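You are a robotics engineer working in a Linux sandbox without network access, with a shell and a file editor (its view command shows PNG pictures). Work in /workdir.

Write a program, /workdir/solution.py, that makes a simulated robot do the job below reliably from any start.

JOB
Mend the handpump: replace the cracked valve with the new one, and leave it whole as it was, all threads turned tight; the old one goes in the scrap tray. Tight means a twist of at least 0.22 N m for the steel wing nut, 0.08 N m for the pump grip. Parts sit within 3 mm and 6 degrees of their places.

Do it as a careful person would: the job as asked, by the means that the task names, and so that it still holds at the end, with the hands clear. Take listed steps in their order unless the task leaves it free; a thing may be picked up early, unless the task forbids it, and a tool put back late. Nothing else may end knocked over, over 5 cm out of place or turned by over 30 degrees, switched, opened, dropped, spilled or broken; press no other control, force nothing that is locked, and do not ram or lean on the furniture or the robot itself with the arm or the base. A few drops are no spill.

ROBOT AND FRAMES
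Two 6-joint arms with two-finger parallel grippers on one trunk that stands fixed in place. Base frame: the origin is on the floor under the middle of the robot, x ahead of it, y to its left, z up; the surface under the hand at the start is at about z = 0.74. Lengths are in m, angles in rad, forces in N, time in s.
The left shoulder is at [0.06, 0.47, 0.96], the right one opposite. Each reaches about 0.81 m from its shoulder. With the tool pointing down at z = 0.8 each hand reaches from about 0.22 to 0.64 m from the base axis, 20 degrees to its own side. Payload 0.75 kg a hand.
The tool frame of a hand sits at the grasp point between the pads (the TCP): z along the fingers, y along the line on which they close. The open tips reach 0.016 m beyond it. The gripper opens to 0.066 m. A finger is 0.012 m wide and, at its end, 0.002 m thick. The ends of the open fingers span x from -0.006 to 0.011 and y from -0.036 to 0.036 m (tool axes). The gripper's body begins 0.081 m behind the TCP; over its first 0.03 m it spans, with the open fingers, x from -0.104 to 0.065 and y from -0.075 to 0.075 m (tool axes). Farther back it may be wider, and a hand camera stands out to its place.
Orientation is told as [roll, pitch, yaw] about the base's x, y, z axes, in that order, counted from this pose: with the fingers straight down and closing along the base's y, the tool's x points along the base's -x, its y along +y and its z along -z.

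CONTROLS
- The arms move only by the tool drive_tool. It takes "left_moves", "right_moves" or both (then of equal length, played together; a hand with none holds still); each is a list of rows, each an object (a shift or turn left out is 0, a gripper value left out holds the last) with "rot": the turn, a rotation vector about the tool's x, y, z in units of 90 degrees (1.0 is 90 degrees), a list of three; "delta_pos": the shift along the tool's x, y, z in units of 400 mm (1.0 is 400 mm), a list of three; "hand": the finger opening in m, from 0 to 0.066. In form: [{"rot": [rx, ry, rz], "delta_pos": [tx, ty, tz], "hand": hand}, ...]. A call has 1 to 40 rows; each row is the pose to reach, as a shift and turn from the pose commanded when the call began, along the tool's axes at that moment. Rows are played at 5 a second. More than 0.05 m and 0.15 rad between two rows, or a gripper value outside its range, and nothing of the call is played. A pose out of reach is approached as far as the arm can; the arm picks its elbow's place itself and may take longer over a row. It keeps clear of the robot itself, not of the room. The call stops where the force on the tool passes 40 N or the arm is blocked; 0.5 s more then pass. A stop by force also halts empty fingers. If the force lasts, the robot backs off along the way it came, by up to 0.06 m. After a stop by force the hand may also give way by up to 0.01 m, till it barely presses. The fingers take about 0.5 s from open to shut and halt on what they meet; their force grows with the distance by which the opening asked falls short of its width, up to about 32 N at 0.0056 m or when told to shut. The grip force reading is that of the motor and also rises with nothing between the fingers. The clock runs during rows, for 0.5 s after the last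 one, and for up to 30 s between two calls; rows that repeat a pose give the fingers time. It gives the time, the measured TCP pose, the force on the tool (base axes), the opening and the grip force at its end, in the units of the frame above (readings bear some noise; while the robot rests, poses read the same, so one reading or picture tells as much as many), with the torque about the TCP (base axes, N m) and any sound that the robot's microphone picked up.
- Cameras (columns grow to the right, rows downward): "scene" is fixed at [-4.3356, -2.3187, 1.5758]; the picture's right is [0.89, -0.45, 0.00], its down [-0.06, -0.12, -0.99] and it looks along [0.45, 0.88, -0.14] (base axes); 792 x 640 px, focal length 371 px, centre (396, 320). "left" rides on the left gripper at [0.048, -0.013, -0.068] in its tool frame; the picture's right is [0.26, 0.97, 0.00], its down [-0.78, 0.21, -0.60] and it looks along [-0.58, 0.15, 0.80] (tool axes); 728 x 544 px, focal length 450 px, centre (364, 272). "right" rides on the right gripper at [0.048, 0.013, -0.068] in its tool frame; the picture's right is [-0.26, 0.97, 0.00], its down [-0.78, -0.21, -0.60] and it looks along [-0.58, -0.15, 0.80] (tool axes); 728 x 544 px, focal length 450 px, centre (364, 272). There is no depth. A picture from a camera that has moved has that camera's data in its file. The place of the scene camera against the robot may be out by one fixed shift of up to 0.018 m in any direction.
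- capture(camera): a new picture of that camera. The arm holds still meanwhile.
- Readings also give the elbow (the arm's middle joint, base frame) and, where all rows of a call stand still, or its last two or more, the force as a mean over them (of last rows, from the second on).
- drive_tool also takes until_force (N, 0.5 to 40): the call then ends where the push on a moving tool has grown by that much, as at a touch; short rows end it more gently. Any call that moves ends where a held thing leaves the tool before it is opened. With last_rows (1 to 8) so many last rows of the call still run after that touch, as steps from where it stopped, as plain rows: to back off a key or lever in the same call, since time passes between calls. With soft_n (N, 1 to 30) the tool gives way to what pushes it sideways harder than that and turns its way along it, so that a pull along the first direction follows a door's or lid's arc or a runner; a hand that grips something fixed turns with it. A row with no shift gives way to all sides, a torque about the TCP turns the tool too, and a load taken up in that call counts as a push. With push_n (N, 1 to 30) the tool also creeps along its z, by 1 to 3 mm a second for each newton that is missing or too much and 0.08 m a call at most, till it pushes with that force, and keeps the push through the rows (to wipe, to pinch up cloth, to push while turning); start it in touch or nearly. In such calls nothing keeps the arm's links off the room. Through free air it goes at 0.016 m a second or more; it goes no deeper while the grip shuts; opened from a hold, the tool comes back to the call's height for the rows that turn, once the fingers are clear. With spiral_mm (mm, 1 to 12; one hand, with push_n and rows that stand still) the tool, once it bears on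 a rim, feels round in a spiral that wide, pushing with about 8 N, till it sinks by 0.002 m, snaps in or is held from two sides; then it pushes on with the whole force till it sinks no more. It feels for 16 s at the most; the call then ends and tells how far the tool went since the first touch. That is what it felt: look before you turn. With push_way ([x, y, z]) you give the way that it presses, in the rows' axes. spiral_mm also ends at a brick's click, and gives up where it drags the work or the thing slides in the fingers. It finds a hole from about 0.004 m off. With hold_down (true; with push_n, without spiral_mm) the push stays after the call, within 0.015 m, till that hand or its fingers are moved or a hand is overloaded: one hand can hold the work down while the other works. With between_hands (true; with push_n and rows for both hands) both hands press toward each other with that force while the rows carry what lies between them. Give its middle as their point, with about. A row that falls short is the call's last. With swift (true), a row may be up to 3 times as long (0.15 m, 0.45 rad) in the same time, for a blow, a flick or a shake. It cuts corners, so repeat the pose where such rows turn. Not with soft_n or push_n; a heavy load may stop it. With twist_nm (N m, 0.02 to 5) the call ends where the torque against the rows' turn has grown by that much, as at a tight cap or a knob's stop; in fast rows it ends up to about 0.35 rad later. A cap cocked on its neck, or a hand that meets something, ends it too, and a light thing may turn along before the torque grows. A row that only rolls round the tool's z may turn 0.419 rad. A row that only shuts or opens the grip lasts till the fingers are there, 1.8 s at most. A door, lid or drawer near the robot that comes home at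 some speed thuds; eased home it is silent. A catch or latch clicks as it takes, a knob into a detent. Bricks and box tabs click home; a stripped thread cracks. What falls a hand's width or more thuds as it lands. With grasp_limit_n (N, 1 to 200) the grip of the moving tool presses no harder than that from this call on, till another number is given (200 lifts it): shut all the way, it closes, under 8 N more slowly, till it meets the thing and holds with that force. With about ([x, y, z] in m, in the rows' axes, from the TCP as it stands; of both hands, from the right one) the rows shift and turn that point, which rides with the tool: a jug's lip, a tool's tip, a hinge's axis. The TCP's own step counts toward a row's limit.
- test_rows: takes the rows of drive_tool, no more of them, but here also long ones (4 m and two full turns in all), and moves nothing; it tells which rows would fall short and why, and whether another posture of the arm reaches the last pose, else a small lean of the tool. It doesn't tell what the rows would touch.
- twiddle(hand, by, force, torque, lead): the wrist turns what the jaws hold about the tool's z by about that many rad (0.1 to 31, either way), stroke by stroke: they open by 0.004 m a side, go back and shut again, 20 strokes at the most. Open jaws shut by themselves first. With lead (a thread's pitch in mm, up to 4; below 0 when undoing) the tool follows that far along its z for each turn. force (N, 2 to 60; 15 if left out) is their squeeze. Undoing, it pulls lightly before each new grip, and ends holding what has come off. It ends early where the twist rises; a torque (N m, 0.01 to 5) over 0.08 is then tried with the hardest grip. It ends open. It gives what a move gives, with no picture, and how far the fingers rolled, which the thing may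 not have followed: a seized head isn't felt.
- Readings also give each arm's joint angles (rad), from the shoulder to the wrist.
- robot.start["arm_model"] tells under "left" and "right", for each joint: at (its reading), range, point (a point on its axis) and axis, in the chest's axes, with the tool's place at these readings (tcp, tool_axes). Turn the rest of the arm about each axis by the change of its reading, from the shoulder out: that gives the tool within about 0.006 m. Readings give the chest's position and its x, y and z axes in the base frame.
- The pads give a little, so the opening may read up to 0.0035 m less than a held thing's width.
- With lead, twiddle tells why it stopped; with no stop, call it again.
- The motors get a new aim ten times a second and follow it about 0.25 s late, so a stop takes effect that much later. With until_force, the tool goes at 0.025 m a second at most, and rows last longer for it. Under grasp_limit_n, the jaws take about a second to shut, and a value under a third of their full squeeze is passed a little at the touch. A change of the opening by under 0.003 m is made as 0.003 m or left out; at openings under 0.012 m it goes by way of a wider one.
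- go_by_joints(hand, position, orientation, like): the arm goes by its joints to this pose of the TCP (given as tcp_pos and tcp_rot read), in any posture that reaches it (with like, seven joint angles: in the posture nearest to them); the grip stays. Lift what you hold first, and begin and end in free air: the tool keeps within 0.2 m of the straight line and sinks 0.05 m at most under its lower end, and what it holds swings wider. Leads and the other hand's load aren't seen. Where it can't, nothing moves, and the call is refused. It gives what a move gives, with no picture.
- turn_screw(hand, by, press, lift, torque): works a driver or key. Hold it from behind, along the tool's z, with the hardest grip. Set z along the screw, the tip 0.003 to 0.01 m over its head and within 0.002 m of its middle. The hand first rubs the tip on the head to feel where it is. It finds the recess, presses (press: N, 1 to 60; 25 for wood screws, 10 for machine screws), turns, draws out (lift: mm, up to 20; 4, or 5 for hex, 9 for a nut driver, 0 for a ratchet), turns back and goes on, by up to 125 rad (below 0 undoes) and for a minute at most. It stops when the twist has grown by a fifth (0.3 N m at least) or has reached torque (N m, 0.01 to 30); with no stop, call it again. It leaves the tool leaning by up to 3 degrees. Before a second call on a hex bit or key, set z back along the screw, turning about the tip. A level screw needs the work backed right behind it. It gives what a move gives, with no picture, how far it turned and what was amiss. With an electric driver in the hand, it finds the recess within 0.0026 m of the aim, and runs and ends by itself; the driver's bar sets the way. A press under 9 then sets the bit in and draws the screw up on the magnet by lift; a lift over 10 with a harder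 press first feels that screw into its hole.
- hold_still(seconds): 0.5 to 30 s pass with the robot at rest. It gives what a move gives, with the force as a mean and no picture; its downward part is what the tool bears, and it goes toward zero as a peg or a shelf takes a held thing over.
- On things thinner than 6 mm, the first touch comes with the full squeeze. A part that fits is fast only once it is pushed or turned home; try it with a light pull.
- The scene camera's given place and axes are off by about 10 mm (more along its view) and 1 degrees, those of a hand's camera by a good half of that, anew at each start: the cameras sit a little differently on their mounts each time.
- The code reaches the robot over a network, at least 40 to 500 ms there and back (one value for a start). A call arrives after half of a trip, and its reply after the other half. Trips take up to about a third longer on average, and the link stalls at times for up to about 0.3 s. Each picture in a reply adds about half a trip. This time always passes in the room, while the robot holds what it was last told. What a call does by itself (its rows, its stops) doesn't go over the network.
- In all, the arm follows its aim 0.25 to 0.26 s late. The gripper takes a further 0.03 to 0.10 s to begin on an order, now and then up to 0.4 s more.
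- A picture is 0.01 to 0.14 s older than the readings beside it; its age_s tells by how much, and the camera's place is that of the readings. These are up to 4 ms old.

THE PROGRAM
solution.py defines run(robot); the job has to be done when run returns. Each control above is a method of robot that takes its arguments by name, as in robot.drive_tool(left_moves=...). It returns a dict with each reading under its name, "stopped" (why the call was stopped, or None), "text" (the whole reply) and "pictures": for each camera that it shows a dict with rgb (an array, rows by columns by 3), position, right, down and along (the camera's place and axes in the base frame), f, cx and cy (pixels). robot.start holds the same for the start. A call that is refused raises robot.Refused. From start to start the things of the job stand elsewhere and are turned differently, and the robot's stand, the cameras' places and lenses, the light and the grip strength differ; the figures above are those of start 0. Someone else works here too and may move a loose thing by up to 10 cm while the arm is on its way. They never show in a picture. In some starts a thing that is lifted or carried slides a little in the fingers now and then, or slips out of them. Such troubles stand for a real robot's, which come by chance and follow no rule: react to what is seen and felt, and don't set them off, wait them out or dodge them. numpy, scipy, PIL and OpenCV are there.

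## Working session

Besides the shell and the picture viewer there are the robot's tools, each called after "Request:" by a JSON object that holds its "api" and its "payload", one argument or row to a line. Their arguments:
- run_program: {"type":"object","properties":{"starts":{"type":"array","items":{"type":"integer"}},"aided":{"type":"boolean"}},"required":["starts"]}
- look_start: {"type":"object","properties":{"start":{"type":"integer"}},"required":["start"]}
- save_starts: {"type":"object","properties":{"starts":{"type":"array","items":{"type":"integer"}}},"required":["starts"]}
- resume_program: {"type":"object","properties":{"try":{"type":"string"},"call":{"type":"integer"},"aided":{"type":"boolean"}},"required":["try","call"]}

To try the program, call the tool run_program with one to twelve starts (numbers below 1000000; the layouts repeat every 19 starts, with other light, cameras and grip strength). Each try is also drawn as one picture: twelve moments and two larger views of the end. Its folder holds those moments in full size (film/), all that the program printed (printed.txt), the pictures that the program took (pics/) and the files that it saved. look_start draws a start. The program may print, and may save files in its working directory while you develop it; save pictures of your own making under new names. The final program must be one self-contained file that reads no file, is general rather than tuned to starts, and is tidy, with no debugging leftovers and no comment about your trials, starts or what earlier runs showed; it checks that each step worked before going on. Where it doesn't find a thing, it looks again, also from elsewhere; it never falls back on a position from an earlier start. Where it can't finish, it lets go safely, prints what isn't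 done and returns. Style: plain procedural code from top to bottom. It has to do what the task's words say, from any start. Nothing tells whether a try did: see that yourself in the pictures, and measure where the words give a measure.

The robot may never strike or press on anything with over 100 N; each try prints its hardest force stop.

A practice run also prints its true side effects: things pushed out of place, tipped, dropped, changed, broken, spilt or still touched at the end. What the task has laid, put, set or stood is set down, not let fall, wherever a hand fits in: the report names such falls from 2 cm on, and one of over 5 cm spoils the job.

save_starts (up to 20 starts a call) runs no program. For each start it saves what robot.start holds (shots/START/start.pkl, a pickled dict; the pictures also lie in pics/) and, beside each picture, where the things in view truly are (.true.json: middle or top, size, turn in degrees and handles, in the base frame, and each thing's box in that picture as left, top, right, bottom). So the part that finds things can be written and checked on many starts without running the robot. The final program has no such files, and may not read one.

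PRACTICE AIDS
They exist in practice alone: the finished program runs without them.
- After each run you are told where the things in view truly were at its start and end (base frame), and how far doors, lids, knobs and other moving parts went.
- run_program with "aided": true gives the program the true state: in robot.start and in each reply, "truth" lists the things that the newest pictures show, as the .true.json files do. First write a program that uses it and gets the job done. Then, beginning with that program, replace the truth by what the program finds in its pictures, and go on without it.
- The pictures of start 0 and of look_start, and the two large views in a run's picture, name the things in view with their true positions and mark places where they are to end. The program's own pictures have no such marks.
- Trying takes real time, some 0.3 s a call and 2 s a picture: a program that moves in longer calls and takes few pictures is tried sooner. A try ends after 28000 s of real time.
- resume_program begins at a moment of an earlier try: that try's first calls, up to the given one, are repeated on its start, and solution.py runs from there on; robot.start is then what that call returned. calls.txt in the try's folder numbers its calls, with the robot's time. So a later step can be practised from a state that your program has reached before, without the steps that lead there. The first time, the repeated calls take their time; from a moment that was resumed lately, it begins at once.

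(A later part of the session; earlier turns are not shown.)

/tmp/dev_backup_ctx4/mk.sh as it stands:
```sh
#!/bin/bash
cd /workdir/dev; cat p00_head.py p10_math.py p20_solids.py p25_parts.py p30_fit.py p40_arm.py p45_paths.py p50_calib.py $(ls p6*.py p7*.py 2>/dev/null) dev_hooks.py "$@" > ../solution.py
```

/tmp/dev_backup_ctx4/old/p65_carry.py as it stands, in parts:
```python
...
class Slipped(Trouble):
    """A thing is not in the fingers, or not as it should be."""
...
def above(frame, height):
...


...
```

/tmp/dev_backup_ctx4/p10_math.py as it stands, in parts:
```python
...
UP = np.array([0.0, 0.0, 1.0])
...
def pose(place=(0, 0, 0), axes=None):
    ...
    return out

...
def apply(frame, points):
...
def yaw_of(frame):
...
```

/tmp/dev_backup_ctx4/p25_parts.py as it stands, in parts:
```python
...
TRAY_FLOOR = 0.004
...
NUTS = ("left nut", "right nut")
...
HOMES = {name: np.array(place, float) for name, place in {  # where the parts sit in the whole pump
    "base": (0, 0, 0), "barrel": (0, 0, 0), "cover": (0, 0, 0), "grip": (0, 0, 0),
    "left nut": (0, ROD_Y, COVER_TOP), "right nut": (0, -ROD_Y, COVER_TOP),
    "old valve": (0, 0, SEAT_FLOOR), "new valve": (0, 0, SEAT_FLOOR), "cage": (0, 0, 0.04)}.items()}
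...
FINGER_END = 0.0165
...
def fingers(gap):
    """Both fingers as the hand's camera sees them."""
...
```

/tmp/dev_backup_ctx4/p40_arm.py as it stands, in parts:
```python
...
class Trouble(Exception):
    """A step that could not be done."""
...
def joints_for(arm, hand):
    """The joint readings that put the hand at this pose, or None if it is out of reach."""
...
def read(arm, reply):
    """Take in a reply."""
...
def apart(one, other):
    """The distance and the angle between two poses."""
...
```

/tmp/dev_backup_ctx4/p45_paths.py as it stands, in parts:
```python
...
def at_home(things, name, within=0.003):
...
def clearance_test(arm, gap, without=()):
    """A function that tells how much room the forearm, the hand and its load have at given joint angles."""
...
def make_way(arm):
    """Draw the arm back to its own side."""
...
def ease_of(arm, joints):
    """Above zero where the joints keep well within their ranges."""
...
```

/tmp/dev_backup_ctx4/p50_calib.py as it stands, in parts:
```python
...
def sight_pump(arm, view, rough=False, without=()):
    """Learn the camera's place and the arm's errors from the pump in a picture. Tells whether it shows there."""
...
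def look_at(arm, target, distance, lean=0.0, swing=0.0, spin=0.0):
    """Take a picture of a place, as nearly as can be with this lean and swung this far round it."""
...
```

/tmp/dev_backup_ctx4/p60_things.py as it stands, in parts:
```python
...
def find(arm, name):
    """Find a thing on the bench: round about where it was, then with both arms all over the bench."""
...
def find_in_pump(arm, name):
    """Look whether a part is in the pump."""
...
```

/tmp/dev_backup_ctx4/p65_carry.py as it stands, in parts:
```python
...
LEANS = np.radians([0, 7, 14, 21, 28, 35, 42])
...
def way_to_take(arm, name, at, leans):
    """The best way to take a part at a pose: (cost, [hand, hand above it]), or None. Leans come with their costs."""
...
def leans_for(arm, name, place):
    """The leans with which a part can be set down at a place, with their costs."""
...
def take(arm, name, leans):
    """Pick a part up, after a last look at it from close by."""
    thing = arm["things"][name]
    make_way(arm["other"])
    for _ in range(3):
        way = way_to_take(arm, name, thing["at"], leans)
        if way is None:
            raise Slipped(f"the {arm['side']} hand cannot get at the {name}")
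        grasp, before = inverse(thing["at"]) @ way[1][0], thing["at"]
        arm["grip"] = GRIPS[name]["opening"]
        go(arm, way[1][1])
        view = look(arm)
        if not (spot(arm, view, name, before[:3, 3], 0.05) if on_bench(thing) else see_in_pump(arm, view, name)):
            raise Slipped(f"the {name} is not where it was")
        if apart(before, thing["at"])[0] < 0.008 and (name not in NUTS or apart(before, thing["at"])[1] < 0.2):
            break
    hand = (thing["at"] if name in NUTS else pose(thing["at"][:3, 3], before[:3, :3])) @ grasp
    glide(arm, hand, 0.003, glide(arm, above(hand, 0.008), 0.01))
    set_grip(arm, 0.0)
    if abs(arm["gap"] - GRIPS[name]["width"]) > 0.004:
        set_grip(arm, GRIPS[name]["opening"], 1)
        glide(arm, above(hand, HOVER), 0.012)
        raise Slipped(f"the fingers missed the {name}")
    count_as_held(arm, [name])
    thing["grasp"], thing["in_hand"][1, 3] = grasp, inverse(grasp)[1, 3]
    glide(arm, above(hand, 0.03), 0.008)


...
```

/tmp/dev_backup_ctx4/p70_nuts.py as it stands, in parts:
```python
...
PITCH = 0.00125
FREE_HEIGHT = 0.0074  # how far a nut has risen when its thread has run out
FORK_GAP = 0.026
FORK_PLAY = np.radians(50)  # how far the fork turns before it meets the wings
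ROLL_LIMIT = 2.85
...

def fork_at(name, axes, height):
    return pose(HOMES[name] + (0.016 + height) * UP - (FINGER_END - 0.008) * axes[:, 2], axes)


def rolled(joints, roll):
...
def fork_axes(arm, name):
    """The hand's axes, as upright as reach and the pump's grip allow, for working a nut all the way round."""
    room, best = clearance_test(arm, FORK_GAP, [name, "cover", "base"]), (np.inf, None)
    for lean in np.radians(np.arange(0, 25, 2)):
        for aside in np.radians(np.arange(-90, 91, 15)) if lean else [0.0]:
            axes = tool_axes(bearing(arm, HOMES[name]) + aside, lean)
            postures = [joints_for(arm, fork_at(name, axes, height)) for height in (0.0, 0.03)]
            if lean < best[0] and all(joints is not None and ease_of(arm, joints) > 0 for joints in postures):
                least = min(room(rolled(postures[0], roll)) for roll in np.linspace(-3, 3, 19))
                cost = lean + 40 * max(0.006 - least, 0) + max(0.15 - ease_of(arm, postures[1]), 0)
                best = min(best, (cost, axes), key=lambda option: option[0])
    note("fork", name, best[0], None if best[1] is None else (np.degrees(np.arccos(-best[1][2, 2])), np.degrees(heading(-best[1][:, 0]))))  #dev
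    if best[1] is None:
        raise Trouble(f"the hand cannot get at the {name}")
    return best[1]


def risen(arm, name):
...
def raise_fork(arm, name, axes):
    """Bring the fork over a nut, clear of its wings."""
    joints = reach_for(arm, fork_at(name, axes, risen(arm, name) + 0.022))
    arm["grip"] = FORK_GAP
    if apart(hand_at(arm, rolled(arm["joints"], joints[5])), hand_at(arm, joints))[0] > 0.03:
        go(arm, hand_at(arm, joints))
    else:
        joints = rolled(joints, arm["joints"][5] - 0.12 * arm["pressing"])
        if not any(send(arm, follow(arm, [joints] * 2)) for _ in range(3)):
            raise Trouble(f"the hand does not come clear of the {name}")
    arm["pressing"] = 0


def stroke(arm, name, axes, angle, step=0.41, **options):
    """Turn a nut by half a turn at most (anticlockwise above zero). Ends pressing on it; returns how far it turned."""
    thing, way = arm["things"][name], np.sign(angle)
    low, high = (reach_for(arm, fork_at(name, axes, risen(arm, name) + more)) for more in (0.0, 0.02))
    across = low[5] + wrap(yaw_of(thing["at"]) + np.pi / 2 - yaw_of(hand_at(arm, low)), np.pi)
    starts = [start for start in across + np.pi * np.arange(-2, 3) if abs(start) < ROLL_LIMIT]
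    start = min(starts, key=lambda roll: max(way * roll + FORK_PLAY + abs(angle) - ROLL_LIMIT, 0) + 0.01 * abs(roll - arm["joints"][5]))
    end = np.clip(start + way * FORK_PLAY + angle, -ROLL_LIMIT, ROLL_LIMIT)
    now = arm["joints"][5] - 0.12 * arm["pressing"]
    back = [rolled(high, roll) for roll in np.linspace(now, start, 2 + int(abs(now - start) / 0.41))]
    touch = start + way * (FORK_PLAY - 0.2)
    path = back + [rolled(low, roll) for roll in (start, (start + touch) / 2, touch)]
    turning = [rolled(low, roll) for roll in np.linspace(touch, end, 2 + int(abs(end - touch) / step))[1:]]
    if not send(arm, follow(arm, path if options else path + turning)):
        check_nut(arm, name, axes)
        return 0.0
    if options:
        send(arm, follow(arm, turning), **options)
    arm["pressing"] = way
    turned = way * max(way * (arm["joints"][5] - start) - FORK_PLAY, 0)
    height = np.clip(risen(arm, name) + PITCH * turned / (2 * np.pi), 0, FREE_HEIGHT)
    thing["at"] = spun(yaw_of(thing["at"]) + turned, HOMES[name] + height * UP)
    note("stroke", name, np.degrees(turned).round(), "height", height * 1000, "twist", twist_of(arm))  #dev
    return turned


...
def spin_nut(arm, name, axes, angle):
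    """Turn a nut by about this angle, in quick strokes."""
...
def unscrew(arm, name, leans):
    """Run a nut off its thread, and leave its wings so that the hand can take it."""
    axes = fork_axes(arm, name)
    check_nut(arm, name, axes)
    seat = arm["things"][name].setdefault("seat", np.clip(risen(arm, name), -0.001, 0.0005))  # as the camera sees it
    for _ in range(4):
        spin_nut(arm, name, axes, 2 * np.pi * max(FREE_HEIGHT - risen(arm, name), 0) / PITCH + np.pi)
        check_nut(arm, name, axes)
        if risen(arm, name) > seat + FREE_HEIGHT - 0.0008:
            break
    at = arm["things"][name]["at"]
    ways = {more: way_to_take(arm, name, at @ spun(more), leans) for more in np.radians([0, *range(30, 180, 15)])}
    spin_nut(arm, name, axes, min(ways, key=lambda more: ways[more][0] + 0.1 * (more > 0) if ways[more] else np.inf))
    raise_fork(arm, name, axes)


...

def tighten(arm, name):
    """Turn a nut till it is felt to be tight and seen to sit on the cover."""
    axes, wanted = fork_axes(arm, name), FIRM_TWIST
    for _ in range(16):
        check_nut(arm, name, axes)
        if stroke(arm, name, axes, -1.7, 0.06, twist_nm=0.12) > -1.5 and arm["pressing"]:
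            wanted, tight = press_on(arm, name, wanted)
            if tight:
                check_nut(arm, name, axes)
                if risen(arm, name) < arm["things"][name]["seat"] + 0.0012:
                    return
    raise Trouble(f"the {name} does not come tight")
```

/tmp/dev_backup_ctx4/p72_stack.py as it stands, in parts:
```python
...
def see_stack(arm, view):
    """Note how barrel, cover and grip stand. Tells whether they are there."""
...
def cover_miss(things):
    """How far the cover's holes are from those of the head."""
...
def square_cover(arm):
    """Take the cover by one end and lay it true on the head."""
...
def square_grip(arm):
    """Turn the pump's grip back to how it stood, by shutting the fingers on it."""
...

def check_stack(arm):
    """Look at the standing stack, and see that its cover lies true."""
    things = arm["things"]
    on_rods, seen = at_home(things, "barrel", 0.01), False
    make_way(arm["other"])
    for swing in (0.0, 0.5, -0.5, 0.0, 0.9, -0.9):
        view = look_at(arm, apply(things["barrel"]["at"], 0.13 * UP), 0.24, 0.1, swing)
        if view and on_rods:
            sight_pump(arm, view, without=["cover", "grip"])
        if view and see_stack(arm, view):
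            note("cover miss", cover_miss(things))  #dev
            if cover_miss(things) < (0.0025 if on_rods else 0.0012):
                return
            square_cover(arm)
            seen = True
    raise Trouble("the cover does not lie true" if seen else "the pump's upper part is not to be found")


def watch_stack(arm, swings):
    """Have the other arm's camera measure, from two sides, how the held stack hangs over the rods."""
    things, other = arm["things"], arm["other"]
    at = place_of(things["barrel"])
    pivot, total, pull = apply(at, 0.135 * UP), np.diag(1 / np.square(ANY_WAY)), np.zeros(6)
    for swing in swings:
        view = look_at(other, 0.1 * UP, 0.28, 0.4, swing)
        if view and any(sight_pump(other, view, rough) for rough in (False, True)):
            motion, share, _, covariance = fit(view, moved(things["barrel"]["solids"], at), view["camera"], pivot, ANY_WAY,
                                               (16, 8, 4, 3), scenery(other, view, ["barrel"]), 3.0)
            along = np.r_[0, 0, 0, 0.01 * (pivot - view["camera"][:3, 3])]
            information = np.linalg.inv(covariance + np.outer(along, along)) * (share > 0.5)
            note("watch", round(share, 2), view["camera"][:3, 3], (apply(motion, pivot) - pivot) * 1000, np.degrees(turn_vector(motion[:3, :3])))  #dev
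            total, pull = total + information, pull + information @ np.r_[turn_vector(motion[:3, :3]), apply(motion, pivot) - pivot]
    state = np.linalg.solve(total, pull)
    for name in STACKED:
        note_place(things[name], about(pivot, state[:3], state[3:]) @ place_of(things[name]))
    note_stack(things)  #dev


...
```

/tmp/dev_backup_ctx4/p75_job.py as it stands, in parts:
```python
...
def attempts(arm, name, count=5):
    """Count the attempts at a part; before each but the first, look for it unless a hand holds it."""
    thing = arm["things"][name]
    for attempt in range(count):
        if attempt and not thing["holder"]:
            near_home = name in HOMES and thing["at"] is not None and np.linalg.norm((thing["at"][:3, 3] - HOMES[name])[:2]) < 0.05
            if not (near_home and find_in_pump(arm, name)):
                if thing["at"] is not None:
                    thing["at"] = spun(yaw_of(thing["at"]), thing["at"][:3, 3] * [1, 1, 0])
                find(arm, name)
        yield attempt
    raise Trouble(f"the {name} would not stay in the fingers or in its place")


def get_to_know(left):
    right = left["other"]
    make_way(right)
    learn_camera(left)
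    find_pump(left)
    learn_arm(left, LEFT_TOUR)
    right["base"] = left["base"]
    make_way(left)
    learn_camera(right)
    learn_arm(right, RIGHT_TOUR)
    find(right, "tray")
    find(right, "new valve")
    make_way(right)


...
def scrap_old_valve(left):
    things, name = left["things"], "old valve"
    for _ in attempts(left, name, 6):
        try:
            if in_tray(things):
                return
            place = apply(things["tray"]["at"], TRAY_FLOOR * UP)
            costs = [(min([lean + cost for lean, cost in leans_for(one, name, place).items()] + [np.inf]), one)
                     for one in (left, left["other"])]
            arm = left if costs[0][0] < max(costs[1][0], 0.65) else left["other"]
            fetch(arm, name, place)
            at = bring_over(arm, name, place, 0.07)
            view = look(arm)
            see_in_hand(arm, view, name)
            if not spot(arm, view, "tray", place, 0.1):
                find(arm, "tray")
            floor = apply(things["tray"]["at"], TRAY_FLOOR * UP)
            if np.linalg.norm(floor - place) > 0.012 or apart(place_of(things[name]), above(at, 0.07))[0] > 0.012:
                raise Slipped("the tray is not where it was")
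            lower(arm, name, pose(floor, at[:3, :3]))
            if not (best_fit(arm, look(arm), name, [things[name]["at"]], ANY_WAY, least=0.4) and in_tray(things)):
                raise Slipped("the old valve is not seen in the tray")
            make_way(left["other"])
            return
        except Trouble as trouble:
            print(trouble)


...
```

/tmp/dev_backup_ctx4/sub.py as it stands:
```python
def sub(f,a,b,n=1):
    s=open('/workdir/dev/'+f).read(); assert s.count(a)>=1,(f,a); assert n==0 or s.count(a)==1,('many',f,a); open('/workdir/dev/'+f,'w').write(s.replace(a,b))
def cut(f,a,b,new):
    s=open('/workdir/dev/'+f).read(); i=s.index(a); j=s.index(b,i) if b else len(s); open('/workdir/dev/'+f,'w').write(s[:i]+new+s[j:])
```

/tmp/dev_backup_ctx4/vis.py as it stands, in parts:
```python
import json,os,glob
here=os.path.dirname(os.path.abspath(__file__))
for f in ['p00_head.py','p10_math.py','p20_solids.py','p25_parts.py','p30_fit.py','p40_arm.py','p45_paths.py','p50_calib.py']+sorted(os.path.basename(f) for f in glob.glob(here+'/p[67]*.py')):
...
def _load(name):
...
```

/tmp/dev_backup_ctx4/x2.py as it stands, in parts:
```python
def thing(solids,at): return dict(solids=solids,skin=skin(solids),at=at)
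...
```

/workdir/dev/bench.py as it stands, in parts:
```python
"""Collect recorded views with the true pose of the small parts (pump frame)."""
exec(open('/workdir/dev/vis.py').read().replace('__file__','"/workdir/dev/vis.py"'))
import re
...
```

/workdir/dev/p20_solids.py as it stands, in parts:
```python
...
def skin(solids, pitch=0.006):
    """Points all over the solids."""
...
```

```bash
cd /workdir/runs; grep -H "^slide\|cover miss" 034_start*/log.txt | sed 's/.log.txt//' | awk -F: '{a[$1]=a[$1]" | "$2} END{for(k in a) print k, a[k]}' | cut -c1-260; echo; for s in 0 1 2 3 4 5 6 8 10 12 14 18; do python - <<E
import re
L=open('034_start$s/log.txt').read().split('\n')
for i,l in enumerate(L):
    if l.startswith('stroke'):
        m=re.search(r't=([\d.]+).*p=\[\s*(\S+)\s+(\S+)\s+(\S+)\s*\]',L[i-1])
        if not m: continue
        t,x,y,z=map(float,m.groups()); h=float(l.split()[5]); y0=60 if 'left' in l else -60
        if abs(x)>7 or abs(y-y0)>6 or z-h>188.5: print($s,t,x,y,round(z-h,1),l)
E
done
```

```text
034_start0  | cover miss 0.00030923420909516666 | slide -0.001 0.83 0.59 | slide 0.0 0.82 0.57 | slide 0.0 0.81 0.48 | slide 0.0 0.82 0.53 | cover miss 0.0006615673954925614
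034_start10  | cover miss 0.0008840594065001574 | slide -0.001 0.78 0.55 | slide 0.0 0.74 0.54 | slide 0.001 0.7 0.54 | slide -0.001 0.7 0.47 | cover miss 0.0004979169430521585
034_start1  | cover miss 0.00037759415192311605 | slide -0.001 0.8 0.57 | slide 0.0 0.82 0.52 | slide 0.0 0.82 0.52 | slide 0.0 0.83 0.57 | cover miss 0.0006143020044923429
034_start2  | cover miss 0.0006486839720230389 | slide 0.023 0.71 0.45 | cover miss 0.0006842774035891101 | slide 0.0 0.78 0.48 | slide 0.0 0.81 0.5 | slide 0.0 0.79 0.49 | slide 0.004 0.78 0.54 | cover miss 0.00036398237619709783
034_start3  | cover miss 0.0005949814612921971 | slide 0.0 0.74 0.5 | slide 0.0 0.77 0.52 | slide 0.002 0.78 0.51 | slide 0.0 0.77 0.51 | cover miss 0.000540224748570931
034_start12  | cover miss 0.0005487711085294083 | slide -0.001 0.76 0.55 | slide 0.0 0.74 0.54 | slide 0.0 0.74 0.53 | slide 0.0 0.75 0.53 | cover miss 0.00032701150879011
034_start4  | cover miss 0.0006962947192970186 | slide -0.001 0.79 0.53 | slide 0.0 0.78 0.52 | slide 0.0 0.78 0.47 | slide -0.001 0.78 0.45 | cover miss 0.0005329263681581395
034_start5  | cover miss 0.0005807800733674376 | slide -0.001 0.79 0.5 | slide 0.0 0.8 0.49 | slide 0.0 0.79 0.48 | slide 0.0 0.8 0.5 | cover miss 0.00037425553418828924
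034_start6  | cover miss 0.0005706369662648589 | slide -0.001 0.79 0.56 | slide 0.0 0.8 0.56 | slide 0.0 0.79 0.53 | slide 0.0 0.79 0.53 | cover miss 0.0008339463137296575
034_start8  | cover miss 0.00031216073051328313 | slide 0.0 0.81 0.55 | slide 0.0 0.83 0.5 | slide 0.0 0.82 0.5 | slide 0.0 0.83 0.5 | cover miss 0.000628912577692843
034_start18  | cover miss 0.0003842374280200884 | slide 0.0 0.77 0.52 | slide -0.001 0.73 0.52 | slide 0.0 0.72 0.48 | slide 0.0 0.73 0.52 | cover miss 0.0006341881032316481

0 268.9 -2.21 -59.15 188.5 stroke right nut 180.0 height 2.660642629628825 twist 0.06569600768473659
0 317.1 -3.67 -59.06 190.1 stroke right nut 108.0 height 7.4 twist 0.057093906262006895
1 263.5 -4.02 -58.24 193.9 stroke right nut 180.0 height 1.145225813347896 twist 0.09961786228565794
1 269.0 -4.54 -58.06 193.0 stroke right nut 180.0 height 1.7695084419584446 twist 0.11469711253276092
1 274.4 -3.13 -60.47 192.0 stroke right nut 180.0 height 2.3940661140169652 twist 0.022250616667224537
1 279.8 -3.11 -56.39 190.2 stroke right nut 179.0 height 3.017024507066256 twist 0.12990990746702094
1 285.3 -4.88 -57.43 193.7 stroke right nut 180.0 height 3.641835079707745 twist 0.07640492052831864
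1 290.6 -4.18 -58.69 193.8 stroke right nut 180.0 height 4.2651851760143105 twist 0.10449874971883924
1 296.0 -3.49 -57.76 190.7 stroke right nut 179.0 height 4.88832024492189 twist 0.029997123285741938
1 301.6 2.02 -55.95 199.3 stroke right nut 180.0 height 5.512388607651843 twist 0.09605898667397599
1 307.1 1.36 -53.62 194.8 stroke right nut 180.0 height 6.136414722319159 twist 0.04661128671387893
1 312.4 -4.54 -59.62 192.1 stroke right nut 179.0 height 6.759431797935062 twist 0.07343289253048436
1 317.9 1.82 -52.71 192.8 stroke right nut 180.0 height 7.38291600409952 twist 0.152654439442036
1 323.3 -3.84 -57.31 191.2 stroke right nut 179.0 height 7.4 twist 0.0700437952141617
1 332.4 -1.92 -57.77 195.3 stroke right nut 120.0 height 7.186726224263848 twist 0.08950458198810873
1 374.2 -1.71 -60.28 194.2 stroke right nut 180.0 height 7.4 twist 0.036606757345707314
1 379.0 -3.21 -60.28 191.7 stroke right nut 117.0 height 7.4 twist 0.05740242691958665
5 283.5 -1.2 -59.33 189.2 stroke right nut 180.0 height 5.097064262028894 twist 0.0689978938786214
5 294.3 -0.45 -58.27 190.1 stroke right nut 180.0 height 6.344166505387443 twist 0.031072168794270993
5 309.9 -1.32 -59.96 189.7 stroke right nut 124.0 height 7.4 twist 0.020476238383473015
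6 288.9 -1.83 -59.83 191.4 stroke right nut 180.0 height 1.9057107374308313 twist 0.08473784838880534
8 309.1 -2.47 -59.7 189.0 stroke right nut 73.0 height 7.4 twist 0.027866504002005445
10 251.8 -2.75 -59.18 193.2 stroke right nut 180.0 height 1.501569406346946 twist 0.0500229464340592
10 268.3 -2.39 -59.1 193.1 stroke right nut 180.0 height 3.375507336208977 twist 0.06868338840912291
10 279.1 -3.16 -59.56 192.2 stroke right nut 180.0 height 4.622471876379994 twist 0.084278948925317
10 284.9 17.2 -39.41 195.2 stroke right nut 180.0 height 5.247729465294558 twist 0.09109641380354376
10 296.2 -3.12 -59.28 193.1 stroke right nut 180.0 height 6.496514680573969 twist 0.04225223666523086
10 306.9 -1.86 -58.72 192.7 stroke right nut 180.0 height 7.4 twist 0.09258611376984514
10 311.3 -0.58 -59.79 192.6 stroke right nut 81.0 height 7.4 twist 0.075722557044311
10 357.5 -2.53 -60.45 194.8 stroke right nut 180.0 height 7.4 twist 0.08238107779458761
12 282.1 -2.47 -59.78 190.1 stroke right nut 180.0 height 4.910592876068903 twist 0.05004726766048276
12 287.4 -2.08 -59.64 191.3 stroke right nut 180.0 height 5.534007854923259 twist 0.048173034502529494
12 298.1 -2.85 -58.55 193.6 stroke right nut 180.0 height 6.782363630110753 twist 0.04900115070855566
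12 309.0 -2.58 -60.9 190.8 stroke right nut 178.0 height 7.4 twist 0.032045945016691245
14 336.5 22.18 -32.13 195.0 stroke right nut 179.0 height 7.1158202986313475 twist 0.03173801003636842
14 341.9 -2.1 -58.95 192.5 stroke right nut 180.0 height 7.4 twist 0.05375796207256784
```

```bash
cd /workdir/dev; python - <<'E'
from sub import *
sub('p65_carry.py','''        if apart(before, thing["at"])[0] < 0.008 and (name not in NUTS or apart(before, thing["at"])[1] < 0.2):
            break
    hand = (thing["at"] if name in NUTS else pose(thing["at"][:3, 3], before[:3, :3])) @ grasp
''','''        hand = (thing["at"] if name in NUTS else pose(thing["at"][:3, 3], before[:3, :3])) @ grasp
        if (np.array(apart(hand, way[1][0])) < (0.008, 0.2)).all() and joints_for(arm, above(hand, 0.035)) is not None:
            break
    else:
        raise Slipped(f"the {name} does not keep its place")
''')
sub('p70_nuts.py','''FORK_GAP = 0.026
FORK_PLAY = np.radians(50)''','''FORK_GAP = 0.028
FORK_LIFT = 0.022
FORK_PLAY = np.radians(53)''')
sub('p70_nuts.py','''def fork_at(name, axes, height):
    return pose(HOMES[name] + (0.016 + height) * UP - (FINGER_END - 0.008) * axes[:, 2], axes)
''','''def fork_at(name, axes, height, back=0.0):
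    """The hand's pose for a nut that has risen by this height, drawn back along the fingers."""
    return pose(HOMES[name] + (0.016 + height) * UP - (FINGER_END - 0.008 + back) * axes[:, 2], axes)
''')
sub('p70_nuts.py','''fork_at(name, axes, height)) for height in (0.0, 0.03)]''','''fork_at(name, axes, *where)) for where in ((0.0, 0.0), (0.012, FORK_LIFT))]''')
sub('p70_nuts.py','''fork_at(name, axes, risen(arm, name) + 0.022))''','''fork_at(name, axes, risen(arm, name), FORK_LIFT))''')
sub('p70_nuts.py','''fork_at(name, axes, risen(arm, name) + more)) for more in (0.0, 0.02))''','''fork_at(name, axes, risen(arm, name), back)) for back in (0.0, FORK_LIFT))''')
sub('p70_nuts.py','''    path = back + [rolled(low, roll) for roll in (start, (start + touch) / 2, touch)]''','''    down = [rolled(high + share * (low - high), start) for share in (0.0, 0.45, 0.8, 1.0)]
    path = back + down + [rolled(low, roll) for roll in ((start + touch) / 2, touch)]''')
sub('p70_nuts.py','''0) / PITCH + np.pi)
''','''0) / PITCH)
''')
sub('p70_nuts.py','''    at = arm["things"][name]["at"]
    ways =''','''    spin_nut(arm, name, axes, 2 * np.pi)
    at = arm["things"][name]["at"]
    ways =''')
sub('p75_job.py','''                find(arm, name)
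''','''                try:
                    find(arm, name)
                except Trouble:
                    thing["at"] = pose(HOMES[name])
                    if not find_in_pump(arm, name):
                        raise
''')
sub('p75_job.py','''        tighten(arm, name)

''','''        tighten(arm, name)
    check_stack(arm)
    square_grip(arm)

''')
E
cd ..; cat > /tmp/a.py <<'E'
exec(open('/workdir/dev/vis.py').read().replace('__file__','"/workdir/dev/vis.py"'))
def note(*a): print(*a)
for s in (0,1,10,14,3,2):
    L=_load(f'runs/034_start{s}/state02.pkl'); T=L["things"]
    for k in T: T[k]["skin"]=skin(T[k]["solids"])
    name='right nut'
    ax=fork_axes(L,name)
    room=clearance_test(L, FORK_GAP, [name, "cover", "base"])
    p=[joints_for(L, fork_at(name, ax, *w)) for w in ((0,0),(0.012,FORK_LIFT))]
    print(np.array([room(rolled(p[0], roll)) for roll in np.linspace(-3, 3, 19)])*1000, [ease_of(L,j) for j in p])
E
python /tmp/a.py
```

```text
fork right nut 0.41637075553581937 (np.float64(15.999999999999995), np.float64(-0.7505158562583387))
[ 6.5652  3.3283  4.7451  7.4802  4.8754  3.0161  7.9847 12.9333 12.9333  8.1123  4.8754  3.6017  7.6233  5.1364  3.3283  4.5202 12.9333 12.9333 11.0639] [np.float64(0.2180813661884229), np.float64(0.13223810742465592)]
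fork right nut 0.4638359829267492 (np.float64(18.000000000000007), np.float64(0.0780056242858321))
[ 6.7159  3.1652  3.9363  7.4652  4.8999  3.8457  8.1798 12.3352 12.3352  8.3691  3.5421  2.2613  7.4055  6.1222  3.1652  3.9363 12.3352 12.3352 11.1761] [np.float64(0.22612432090856782), np.float64(0.14986978593884726)]
fork right nut 0.4394414638458773 (np.float64(18.000000000000007), np.float64(0.18670053845678766))
[ 8.2514  4.6928  2.8679  7.5738  5.5367  3.1971  4.2637 12.3341 12.3341 10.1355  5.2938  2.8814  5.9732  6.7634  4.4084  3.4098 12.3341 12.3341 12.3341] [np.float64(0.25064812417028626), np.float64(0.17772254680148758)]
fork right nut 0.4807420530004346 (np.float64(18.000000000000007), np.float64(0.5176591030641428))
[ 6.2461  3.4843  5.5625  7.251   4.426   2.3834 10.8846 12.3307 12.3307  7.7407  3.9478  3.7951  7.5871  4.9099  3.3024  6.6244 12.3307 12.3307 10.2324] [np.float64(0.20767763583141863), np.float64(0.12807992600379559)]
fork right nut 0.10471975511965978 (np.float64(6.000000000000026), np.float64(3.996583808713767))
[ 7.086   6.742   9.1741  8.0024  6.5007  6.1566 12.492  15.3931 10.0127  8.0508  6.4049  7.9546  8.1785  6.0792  6.742   8.4274 15.5531 12.0183  8.5985] [np.float64(0.27188058707379026), np.float64(0.15257406758414038)]
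fork right nut 0.0014951863769072093 (np.float64(0.0), np.float64(-38.229779572995646))
[ 5.9626  8.401   8.5125  7.024   7.2856  8.7326 16.8    11.3175  7.2856  7.2856  7.2856  9.0127  6.0283  6.3632  8.1852 13.0006 15.0171  8.7326  7.2856] [np.float64(0.44083525775874), np.float64(0.33347480634842475)]
```

```bash
cd /workdir/dev; python - <<'E'
from sub import *
cut('p72_stack.py','def check_stack(arm):','def watch_stack','''def find_stack(arm):
    """Look at the standing stack till it is made out."""
    things = arm["things"]
    make_way(arm["other"])
    for swing in (0.0, 0.5, -0.5, 0.9, -0.9):
        view = look_at(arm, apply(things["barrel"]["at"], 0.13 * UP), 0.24, 0.1, swing)
        if view and at_home(things, "barrel", 0.01):
            sight_pump(arm, view, without=["cover", "grip"])
        if view and see_stack(arm, view):
            note("cover miss", cover_miss(things), "grip yaw", np.degrees(yaw_of(things["grip"]["at"])))  #dev
            return
    raise Trouble("the pump's upper part is not to be found")


def check_stack(arm):
    """Look at the standing stack, and see to it that its cover lies true."""
    for _ in range(4):
        find_stack(arm)
        if cover_miss(arm["things"]) < (0.0025 if at_home(arm["things"], "barrel", 0.01) else 0.0012):
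            return
        square_cover(arm)
    raise Trouble("the cover does not lie true")


''')
sub('p75_job.py','''    check_stack(arm)
    square_grip(arm)

''','''    find_stack(arm)
    square_grip(arm)

''')
E
sed -n '/^def check_stack/,/^def note_stack/p' p72_stack.py | head -20; bash mk.sh x0.py; python lint.py | grep -v unused
cd ..; cat > /tmp/a.py <<'E'
exec(open('/workdir/dev/vis.py').read().replace('__file__','"/workdir/dev/vis.py"'))
for s in (0,1,2,3,4,5,6,8,10,12,18):
    L=_load(f'runs/034_start{s}/state05.pkl'); T=L["things"]; R=L['other']
    for k in T: T[k]["skin"]=skin(T[k]["solids"])
    name='old valve'
    place = apply(T["tray"]["at"], TRAY_FLOOR * UP)
    costs = [(min([lean + cost for lean, cost in leans_for(one, name, place).items()] + [np.inf])) for one in (L,R)]
    w=way_to_take(L,name,T[name]['at'],{l:0 for l in LEANS})
    T[name]['at']=pose(place)
    nl=leans_for(L,'new valve',HOMES['new valve'])
    wn=way_to_take(L,'new valve',T['new valve']['at'],nl)
    T['new valve']['at']=pose(HOMES['new valve'])
    cl=leans_for(L,'cage',HOMES['cage'])
    print(s,np.round(costs,2),w and round(w[0],2),{round(np.degrees(k)):round(float(v),2) for k,v in nl.items()},wn and round(wn[0],2),{round(np.degrees(k)):round(float(v),2) for k,v in cl.items()})
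E
time python /tmp/a.py
```

```text
def check_stack(arm):
    """Look at the standing stack, and see to it that its cover lies true."""
    for _ in range(4):
        find_stack(arm)
        if cover_miss(arm["things"]) < (0.0025 if at_home(arm["things"], "barrel", 0.01) else 0.0012):
            return
        square_cover(arm)
    raise Trouble("the cover does not lie true")


def watch_stack(arm, swings):
    """Have the other arm's camera measure, from two sides, how the held stack hangs over the rods."""
    things, other = arm["things"], arm["other"]
    at = place_of(things["barrel"])
    pivot, total, pull = apply(at, 0.135 * UP), np.diag(1 / np.square(ANY_WAY)), np.zeros(6)
    for swing in swings:
        view = look_at(other, 0.1 * UP, 0.28, 0.4, swing)
        if view and any(sight_pump(other, view, rough) for rough in (False, True)):
            motion, share, _, covariance = fit(view, moved(things["barrel"]["solids"], at), view["camera"], pivot, ANY_WAY,
                                               (16, 8, 4, 3), scenery(other, view, ["barrel"]), 3.0)
0 [ inf 0.82] 0.85 {0: 0.85, 7: 0.86, 21: 1.06, 28: 0.92, 35: 0.95, 42: 0.98} 1.13 {0: 0.18, 7: 1.16, 14: 1.28, 35: 1.08, 42: 0.64}
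1 [ inf 0.21] 0.85 {0: 0.85, 7: 0.86, 21: 1.05, 28: 0.92, 35: 0.95, 42: 0.98} 0.86 {0: 0.18, 7: 1.17, 14: 1.29, 35: 1.08, 42: 0.64}
2 [1.4  0.29] 0.86 {0: 0.86, 7: 0.87, 21: 1.04, 28: 0.9, 35: 0.93, 42: 0.97} 0.87 {0: 0.2, 7: 1.18, 14: 1.3, 35: 1.06, 42: 0.63}
3 [ inf 0.85] 0.86 {0: 0.86, 7: 0.87, 21: 1.05, 28: 0.91, 35: 0.94, 42: 0.97} 0.87 {0: 0.19, 7: 1.17, 14: 1.29, 35: 1.07, 42: 0.63}
4 [0.77 1.27] 0.88 {0: 0.88, 7: 0.89, 21: 1.04, 28: 1.04, 35: 0.97, 42: 1.0} 0.89 {0: 0.22, 7: 1.2, 14: 1.32, 35: 1.54, 42: 0.85}
5 [0.85 0.21] 0.87 {0: 0.87, 7: 0.87, 21: 1.04, 28: 0.9, 35: 0.93, 42: 0.97} 1.7 {0: 0.2, 7: 1.18, 14: 1.3, 35: 1.06, 42: 0.63}
6 [ inf 0.93] 0.86 {0: 0.86, 7: 0.87, 21: 1.05, 28: 0.91, 35: 0.94, 42: 0.97} 3.05 {0: 0.19, 7: 1.17, 14: 1.29, 35: 1.07, 42: 0.63}
8 [ inf 0.96] 0.86 {0: 0.86, 7: 0.86, 21: 1.05, 28: 0.91, 35: 0.94, 42: 0.98} 0.86 {0: 0.19, 7: 1.17, 14: 1.29, 35: 1.07, 42: 0.64}
10 [ inf 0.79] 0.85 {0: 0.85, 7: 0.86, 21: 1.05, 28: 0.92, 35: 0.95, 42: 0.98} 0.86 {0: 0.18, 7: 1.17, 14: 1.29, 35: 1.08, 42: 0.64}
12 [ inf 0.69] 0.85 {0: 0.85, 7: 0.86, 21: 1.05, 28: 0.92, 35: 0.95, 42: 0.98} 1.68 {0: 0.18, 7: 1.17, 14: 1.29, 35: 1.08, 42: 0.64}
18 [ inf 0.93] 0.86 {0: 0.86, 7: 0.86, 21: 1.05, 28: 0.91, 35: 0.94, 42: 0.98} 1.28 {0: 0.19, 7: 1.17, 14: 1.29, 35: 1.07, 42: 0.63}
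real	1m4.011s
user	1m1.262s
sys	0m2.926s
```

Request:
{"api": "run_program", "payload": {
  "starts": [0,1,2,3,4,5,6,8,10,12,14,18],
  "aided": true
}}

```text
start 0: the program ran to its end; ended at 1367 s after 604 calls; force stops 2, the hardest at 48 N; side effects: none; picture: runs/035_start0/film.png
truly, at the start (base frame, m): new valve middle [0.357, -0.06, 0.751], turned -46.0 degrees; pump barrel middle [0.49, 0.1, 0.82], turned -90.0 degrees; pump cover middle [0.49, 0.1, 0.903], turned -90.0 degrees; steel wing nut middle [0.49, 0.04, 0.913], turned -90.0 degrees; scrap top [0.63, -0.2, 0.744], turned -90.0 degrees
truly, at the end (base frame, m): pump barrel middle [0.491, 0.1, 0.82], turned -91.0 degrees; pump plunger middle [0.491, 0.1, 0.875], turned -90.0 degrees; spout head middle [0.467, 0.1, 0.875], turned -91.0 degrees; pump cover middle [0.49, 0.1, 0.903], turned -90.0 degrees; steel wing nut middle [0.49, 0.16, 0.913], turned -32.0 degrees; steel wing nut middle [0.49, 0.04, 0.912], turned 128.0 degrees; pump grip middle [0.491, 0.1, 0.948], turned -90.0 degrees; cracked valve middle [0.63, -0.199, 0.755], turned -141.0 degrees; scrap top [0.63, -0.2, 0.744], turned -90.0 degrees
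the left arm was stopped on its way
The pump is mended.

start 1: the program ran to its end; ended at 1340 s after 523 calls; force stops 0; side effects: none; picture: runs/035_start1/film.png
truly, at the start (base frame, m): new valve middle [0.37, 0.133, 0.751], turned -93.0 degrees; pump barrel middle [0.49, 0.1, 0.82], turned -90.0 degrees; pump plunger middle [0.49, 0.1, 0.875], turned -90.0 degrees; spout head middle [0.467, 0.1, 0.875], turned -90.0 degrees; pump cover middle [0.49, 0.1, 0.903], turned -90.0 degrees; steel wing nut middle [0.49, 0.16, 0.913], turned -90.0 degrees; steel wing nut middle [0.49, 0.04, 0.913], turned -90.0 degrees; pump grip middle [0.49, 0.1, 0.948], turned -90.0 degrees; scrap top [0.507, -0.151, 0.744], turned 131.0 degrees; scrap tray middle [0.507, -0.151, 0.755], turned 131.0 degrees
truly, at the end (base frame, m): pump barrel middle [0.49, 0.1, 0.82], turned -90.0 degrees; spout head middle [0.467, 0.101, 0.875], turned -90.0 degrees; pump cover middle [0.491, 0.101, 0.903], turned -90.0 degrees; steel wing nut middle [0.49, 0.16, 0.913], turned -15.0 degrees; steel wing nut middle [0.49, 0.04, 0.913], turned -1.0 degrees; pump grip middle [0.49, 0.101, 0.948], turned -88.0 degrees; cracked valve middle [0.509, -0.151, 0.755], turned -5.0 degrees
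the left hand has lost what it held
The pump is mended.

start 2: the program ran to its end; ended at 1323 s after 556 calls; force stops 0; side effects: none; picture: runs/035_start2/film.png
truly, at the start (base frame, m): new valve middle [0.299, 0.103, 0.751], turned 49.0 degrees; pump barrel middle [0.49, 0.2, 0.82], turned -90.0 degrees; spout head middle [0.467, 0.2, 0.875], turned -90.0 degrees; pump cover middle [0.49, 0.2, 0.903], turned -90.0 degrees; steel wing nut middle [0.49, 0.26, 0.913], turned -90.0 degrees; pump grip middle [0.49, 0.2, 0.948], turned -90.0 degrees; scrap top [0.505, -0.087, 0.744], turned 25.0 degrees; scrap tray middle [0.505, -0.087, 0.755], turned 25.0 degrees
truly, at the end (base frame, m): pump barrel middle [0.49, 0.2, 0.82], turned -90.0 degrees; pump plunger middle [0.49, 0.2, 0.875], turned -89.0 degrees; spout head middle [0.467, 0.2, 0.875], turned -90.0 degrees; pump cover middle [0.491, 0.2, 0.903], turned -90.0 degrees; steel wing nut middle [0.49, 0.26, 0.913], turned -31.0 degrees; steel wing nut middle [0.49, 0.14, 0.912], turned -60.0 degrees; pump grip middle [0.49, 0.2, 0.948], turned -89.0 degrees; crusher crank middle [0.539, -0.612, 0.773], turned -2.0 degrees
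The pump is mended.

start 3: the program ran to its end; ended at 1171 s after 490 calls; force stops 0; side effects: none; picture: runs/035_start3/film.png
truly, at the start (base frame, m): new valve middle [0.365, 0.164, 0.751], turned -94.0 degrees; pump barrel middle [0.49, 0.15, 0.82], turned -90.0 degrees; spout head middle [0.467, 0.15, 0.875], turned -90.0 degrees; pump cover middle [0.49, 0.15, 0.903], turned -90.0 degrees; steel wing nut middle [0.49, 0.21, 0.913], turned -90.0 degrees; pump grip middle [0.49, 0.15, 0.948], turned -90.0 degrees; scrap top [0.63, -0.15, 0.744], turned -90.0 degrees
truly, at the end (base frame, m): pump barrel middle [0.49, 0.15, 0.82], turned -91.0 degrees; pump plunger middle [0.49, 0.15, 0.875], turned -91.0 degrees; spout head middle [0.468, 0.15, 0.876], turned -90.0 degrees; pump cover middle [0.491, 0.149, 0.904], turned -90.0 degrees; steel wing nut middle [0.49, 0.21, 0.914], turned -135.0 degrees; steel wing nut middle [0.49, 0.09, 0.912], turned 19.0 degrees; pump grip middle [0.49, 0.15, 0.948], turned -91.0 degrees; cracked valve middle [0.632, -0.151, 0.755], turned -135.0 degrees; scrap top [0.63, -0.15, 0.744], turned -90.0 degrees
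The pump is mended.

start 4: the program ran to its end; ended at 1163 s after 452 calls; force stops 0; side effects: none; picture: runs/035_start4/film.png
truly, at the start (base frame, m): new valve middle [0.296, 0.049, 0.751], turned 68.0 degrees; pump barrel middle [0.49, 0.3, 0.82], turned -90.0 degrees; spout head middle [0.467, 0.3, 0.875], turned -90.0 degrees; pump cover middle [0.49, 0.3, 0.903], turned -90.0 degrees; steel wing nut middle [0.49, 0.36, 0.913], turned -90.0 degrees; steel wing nut middle [0.49, 0.24, 0.913], turned -90.0 degrees; pump grip middle [0.49, 0.3, 0.948], turned -90.0 degrees
truly, at the end (base frame, m): pump barrel middle [0.49, 0.3, 0.82], turned -91.0 degrees; spout head middle [0.467, 0.301, 0.875], turned -91.0 degrees; pump cover middle [0.49, 0.3, 0.903], turned -91.0 degrees; steel wing nut middle [0.49, 0.36, 0.913], turned -15.0 degrees; steel wing nut middle [0.49, 0.24, 0.912], turned 168.0 degrees; pump grip middle [0.49, 0.3, 0.948], turned -90.0 degrees; crusher crank middle [0.539, -0.512, 0.773], turned -2.0 degrees
the right nut is not where it was
The pump is mended.

start 5: the program ran to its end; ended at 1317 s after 524 calls; force stops 0; side effects: none; picture: runs/035_start5/film.png
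truly, at the start (base frame, m): new valve middle [0.609, 0.187, 0.751], turned -113.0 degrees; pump barrel middle [0.49, 0.2, 0.82], turned -90.0 degrees; spout head middle [0.467, 0.2, 0.875], turned -90.0 degrees; pump cover middle [0.49, 0.2, 0.903], turned -90.0 degrees; steel wing nut middle [0.49, 0.26, 0.913], turned -90.0 degrees; steel wing nut middle [0.49, 0.14, 0.913], turned -90.0 degrees; pump grip middle [0.49, 0.2, 0.948], turned -90.0 degrees; scrap top [0.435, -0.056, 0.744], turned -123.0 degrees
truly, at the end (base frame, m): pump barrel middle [0.49, 0.2, 0.82], turned -92.0 degrees; pump plunger middle [0.491, 0.2, 0.875], turned -90.0 degrees; spout head middle [0.467, 0.2, 0.875], turned -91.0 degrees; pump cover middle [0.49, 0.2, 0.903], turned -91.0 degrees; steel wing nut middle [0.49, 0.26, 0.913], turned -30.0 degrees; steel wing nut middle [0.49, 0.14, 0.912], turned -28.0 degrees; pump grip middle [0.491, 0.2, 0.948], turned -90.0 degrees; cracked valve middle [0.435, -0.058, 0.755], turned 7.0 degrees; scrap top [0.435, -0.056, 0.744], turned -123.0 degrees; crusher crank middle [0.539, -0.612, 0.773], turned -2.0 degrees
the new valve cannot be put there as it is held
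the left hand cannot get at the new valve
The pump is mended.

start 6: the program ran to its end; ended at 1317 s after 463 calls; force stops 0; side effects: none; picture: runs/035_start6/film.png
truly, at the start (base frame, m): new valve middle [0.567, -0.004, 0.751], turned -68.0 degrees; pump barrel middle [0.49, 0.15, 0.82], turned -90.0 degrees; spout head middle [0.467, 0.15, 0.875], turned -90.0 degrees; pump cover middle [0.49, 0.15, 0.903], turned -90.0 degrees; steel wing nut middle [0.49, 0.21, 0.913], turned -90.0 degrees; steel wing nut middle [0.49, 0.09, 0.913], turned -90.0 degrees; pump grip middle [0.49, 0.15, 0.948], turned -90.0 degrees; scrap top [0.63, -0.15, 0.744], turned -90.0 degrees
truly, at the end (base frame, m): pump barrel middle [0.49, 0.151, 0.82], turned -90.0 degrees; pump plunger middle [0.491, 0.15, 0.875], turned -90.0 degrees; spout head middle [0.467, 0.151, 0.875], turned -91.0 degrees; pump cover middle [0.491, 0.15, 0.903], turned -90.0 degrees; steel wing nut middle [0.49, 0.21, 0.913], turned -45.0 degrees; steel wing nut middle [0.49, 0.09, 0.912], turned 157.0 degrees; pump grip middle [0.491, 0.15, 0.948], turned -90.0 degrees; cracked valve middle [0.631, -0.149, 0.755], turned -129.0 degrees
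The pump is mended.

start 8: the program ran to its end; ended at 1348 s after 602 calls; force stops 0; side effects: none; picture: runs/035_start8/film.png
truly, at the start (base frame, m): new valve middle [0.347, 0.163, 0.751], turned -174.0 degrees; pump barrel middle [0.49, 0.15, 0.82], turned -90.0 degrees; spout head middle [0.467, 0.15, 0.875], turned -90.0 degrees; pump cover middle [0.49, 0.15, 0.903], turned -90.0 degrees; steel wing nut middle [0.49, 0.09, 0.913], turned -90.0 degrees; scrap top [0.56, -0.052, 0.744], turned 28.0 degrees; scrap tray middle [0.56, -0.052, 0.755], turned 28.0 degrees
truly, at the end (base frame, m): pump barrel middle [0.49, 0.149, 0.82], turned -93.0 degrees; pump plunger middle [0.491, 0.149, 0.875], turned -90.0 degrees; spout head middle [0.468, 0.15, 0.875], turned -90.0 degrees; pump cover middle [0.49, 0.15, 0.903], turned -90.0 degrees; steel wing nut middle [0.49, 0.21, 0.913], turned -28.0 degrees; steel wing nut middle [0.49, 0.09, 0.912], turned -72.0 degrees; pump grip middle [0.491, 0.149, 0.948], turned -90.0 degrees; cracked valve middle [0.557, -0.052, 0.755], turned -121.0 degrees; scrap top [0.56, -0.052, 0.744], turned 27.0 degrees
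The pump is mended.

start 10: the program ran to its end; ended at 1427 s after 602 calls; force stops 0; side effects: none; picture: runs/035_start10/film.png
truly, at the start (base frame, m): new valve middle [0.38, 0.153, 0.751], turned -149.0 degrees; pump barrel middle [0.49, 0.1, 0.82], turned -90.0 degrees; pump plunger middle [0.49, 0.1, 0.875], turned -90.0 degrees; spout head middle [0.467, 0.1, 0.875], turned -90.0 degrees; pump cover middle [0.49, 0.1, 0.903], turned -90.0 degrees; steel wing nut middle [0.49, 0.16, 0.913], turned -90.0 degrees; steel wing nut middle [0.49, 0.04, 0.913], turned -90.0 degrees; pump grip middle [0.49, 0.1, 0.948], turned -90.0 degrees; scrap top [0.63, -0.2, 0.744], turned -90.0 degrees
truly, at the end (base frame, m): pump barrel middle [0.49, 0.1, 0.82], turned -91.0 degrees; pump plunger middle [0.489, 0.1, 0.875], turned -90.0 degrees; spout head middle [0.467, 0.101, 0.875], turned -90.0 degrees; pump cover middle [0.49, 0.1, 0.903], turned -90.0 degrees; steel wing nut middle [0.49, 0.16, 0.913], turned -1.0 degrees; steel wing nut middle [0.49, 0.04, 0.912], turned 58.0 degrees; pump grip middle [0.489, 0.1, 0.948], turned -90.0 degrees; cracked valve middle [0.631, -0.199, 0.755], turned -130.0 degrees; scrap top [0.63, -0.2, 0.744], turned -90.0 degrees
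The pump is mended.

start 12: the program ran to its end; ended at 1355 s after 582 calls; force stops 1, the hardest at 40 N; side effects: none; picture: runs/035_start12/film.png
truly, at the start (base frame, m): new valve middle [0.41, -0.133, 0.751], turned 112.0 degrees; pump barrel middle [0.49, 0.1, 0.82], turned -90.0 degrees; pump plunger middle [0.49, 0.1, 0.875], turned -90.0 degrees; spout head middle [0.467, 0.1, 0.875], turned -90.0 degrees; pump cover middle [0.49, 0.1, 0.903], turned -90.0 degrees; steel wing nut middle [0.49, 0.16, 0.913], turned -90.0 degrees; steel wing nut middle [0.49, 0.04, 0.913], turned -90.0 degrees; pump grip middle [0.49, 0.1, 0.948], turned -90.0 degrees; scrap top [0.63, -0.2, 0.744], turned -90.0 degrees
truly, at the end (base frame, m): pump barrel middle [0.49, 0.1, 0.82], turned -91.0 degrees; pump plunger middle [0.49, 0.099, 0.875], turned -89.0 degrees; spout head middle [0.467, 0.1, 0.875], turned -90.0 degrees; pump cover middle [0.491, 0.1, 0.903], turned -90.0 degrees; steel wing nut middle [0.49, 0.16, 0.913], turned -29.0 degrees; steel wing nut middle [0.49, 0.04, 0.912], turned 36.0 degrees; pump grip middle [0.49, 0.099, 0.948], turned -89.0 degrees; cracked valve middle [0.629, -0.199, 0.755], turned -136.0 degrees; scrap top [0.63, -0.2, 0.744], turned -90.0 degrees
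The pump is mended.

start 14: the program ran to its end; ended at 1331 s after 562 calls; force stops 0; side effects: none; picture: runs/035_start14/film.png
truly, at the start (base frame, m): new valve middle [0.434, -0.052, 0.751], turned 81.0 degrees; pump barrel middle [0.49, 0.1, 0.82], turned -90.0 degrees; pump plunger middle [0.49, 0.1, 0.875], turned -90.0 degrees; spout head middle [0.467, 0.1, 0.875], turned -90.0 degrees; pump cover middle [0.49, 0.1, 0.903], turned -90.0 degrees; steel wing nut middle [0.49, 0.04, 0.913], turned -90.0 degrees; pump grip middle [0.49, 0.1, 0.948], turned -90.0 degrees; scrap top [0.63, -0.2, 0.744], turned -90.0 degrees
truly, at the end (base frame, m): pump barrel middle [0.49, 0.1, 0.82], turned -91.0 degrees; pump plunger middle [0.49, 0.1, 0.875], turned -90.0 degrees; spout head middle [0.467, 0.101, 0.875], turned -90.0 degrees; pump cover middle [0.491, 0.101, 0.903], turned -90.0 degrees; steel wing nut middle [0.49, 0.16, 0.913], turned -37.0 degrees; steel wing nut middle [0.49, 0.04, 0.913], turned -100.0 degrees; pump grip middle [0.49, 0.1, 0.948], turned -90.0 degrees; cracked valve middle [0.635, -0.199, 0.755], turned -138.0 degrees; scrap top [0.63, -0.2, 0.744], turned -90.0 degrees
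the left hand has lost what it held
The pump is mended.

start 18: the program ran to its end; ended at 813 s after 274 calls; force stops 0; side effects: none; picture: runs/035_start18/film.png
truly, at the start (base frame, m): new valve middle [0.441, -0.02, 0.751], turned 71.0 degrees; pump barrel middle [0.49, 0.15, 0.82], turned -90.0 degrees; spout head middle [0.467, 0.15, 0.875], turned -90.0 degrees; pump cover middle [0.49, 0.15, 0.903], turned -90.0 degrees; steel wing nut middle [0.49, 0.21, 0.913], turned -90.0 degrees; steel wing nut middle [0.49, 0.09, 0.913], turned -90.0 degrees; pump grip middle [0.49, 0.15, 0.948], turned -90.0 degrees; scrap top [0.63, -0.15, 0.744], turned -90.0 degrees
truly, at the end (base frame, m): pump barrel middle [0.49, 0.15, 0.82], turned -91.0 degrees; pump plunger middle [0.49, 0.15, 0.875], turned -89.0 degrees; spout head middle [0.467, 0.15, 0.875], turned -90.0 degrees; pump cover middle [0.49, 0.15, 0.903], turned -90.0 degrees; steel wing nut middle [0.49, 0.21, 0.92], turned 11.0 degrees; steel wing nut middle [0.307, 0.149, 0.751], turned 130.0 degrees; pump grip middle [0.49, 0.15, 0.948], turned -89.0 degrees; cracked valve middle [0.629, -0.148, 0.755], turned -124.0 degrees; scrap top [0.63, -0.15, 0.744], turned -90.0 degrees
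the left nut is not where it was
Cannot go on: row 1 steps farther than a row can; nothing moved
Not done: screw on the left wing nut
Not done: screw on the right wing nut
Not done: tighten the wing nuts
```

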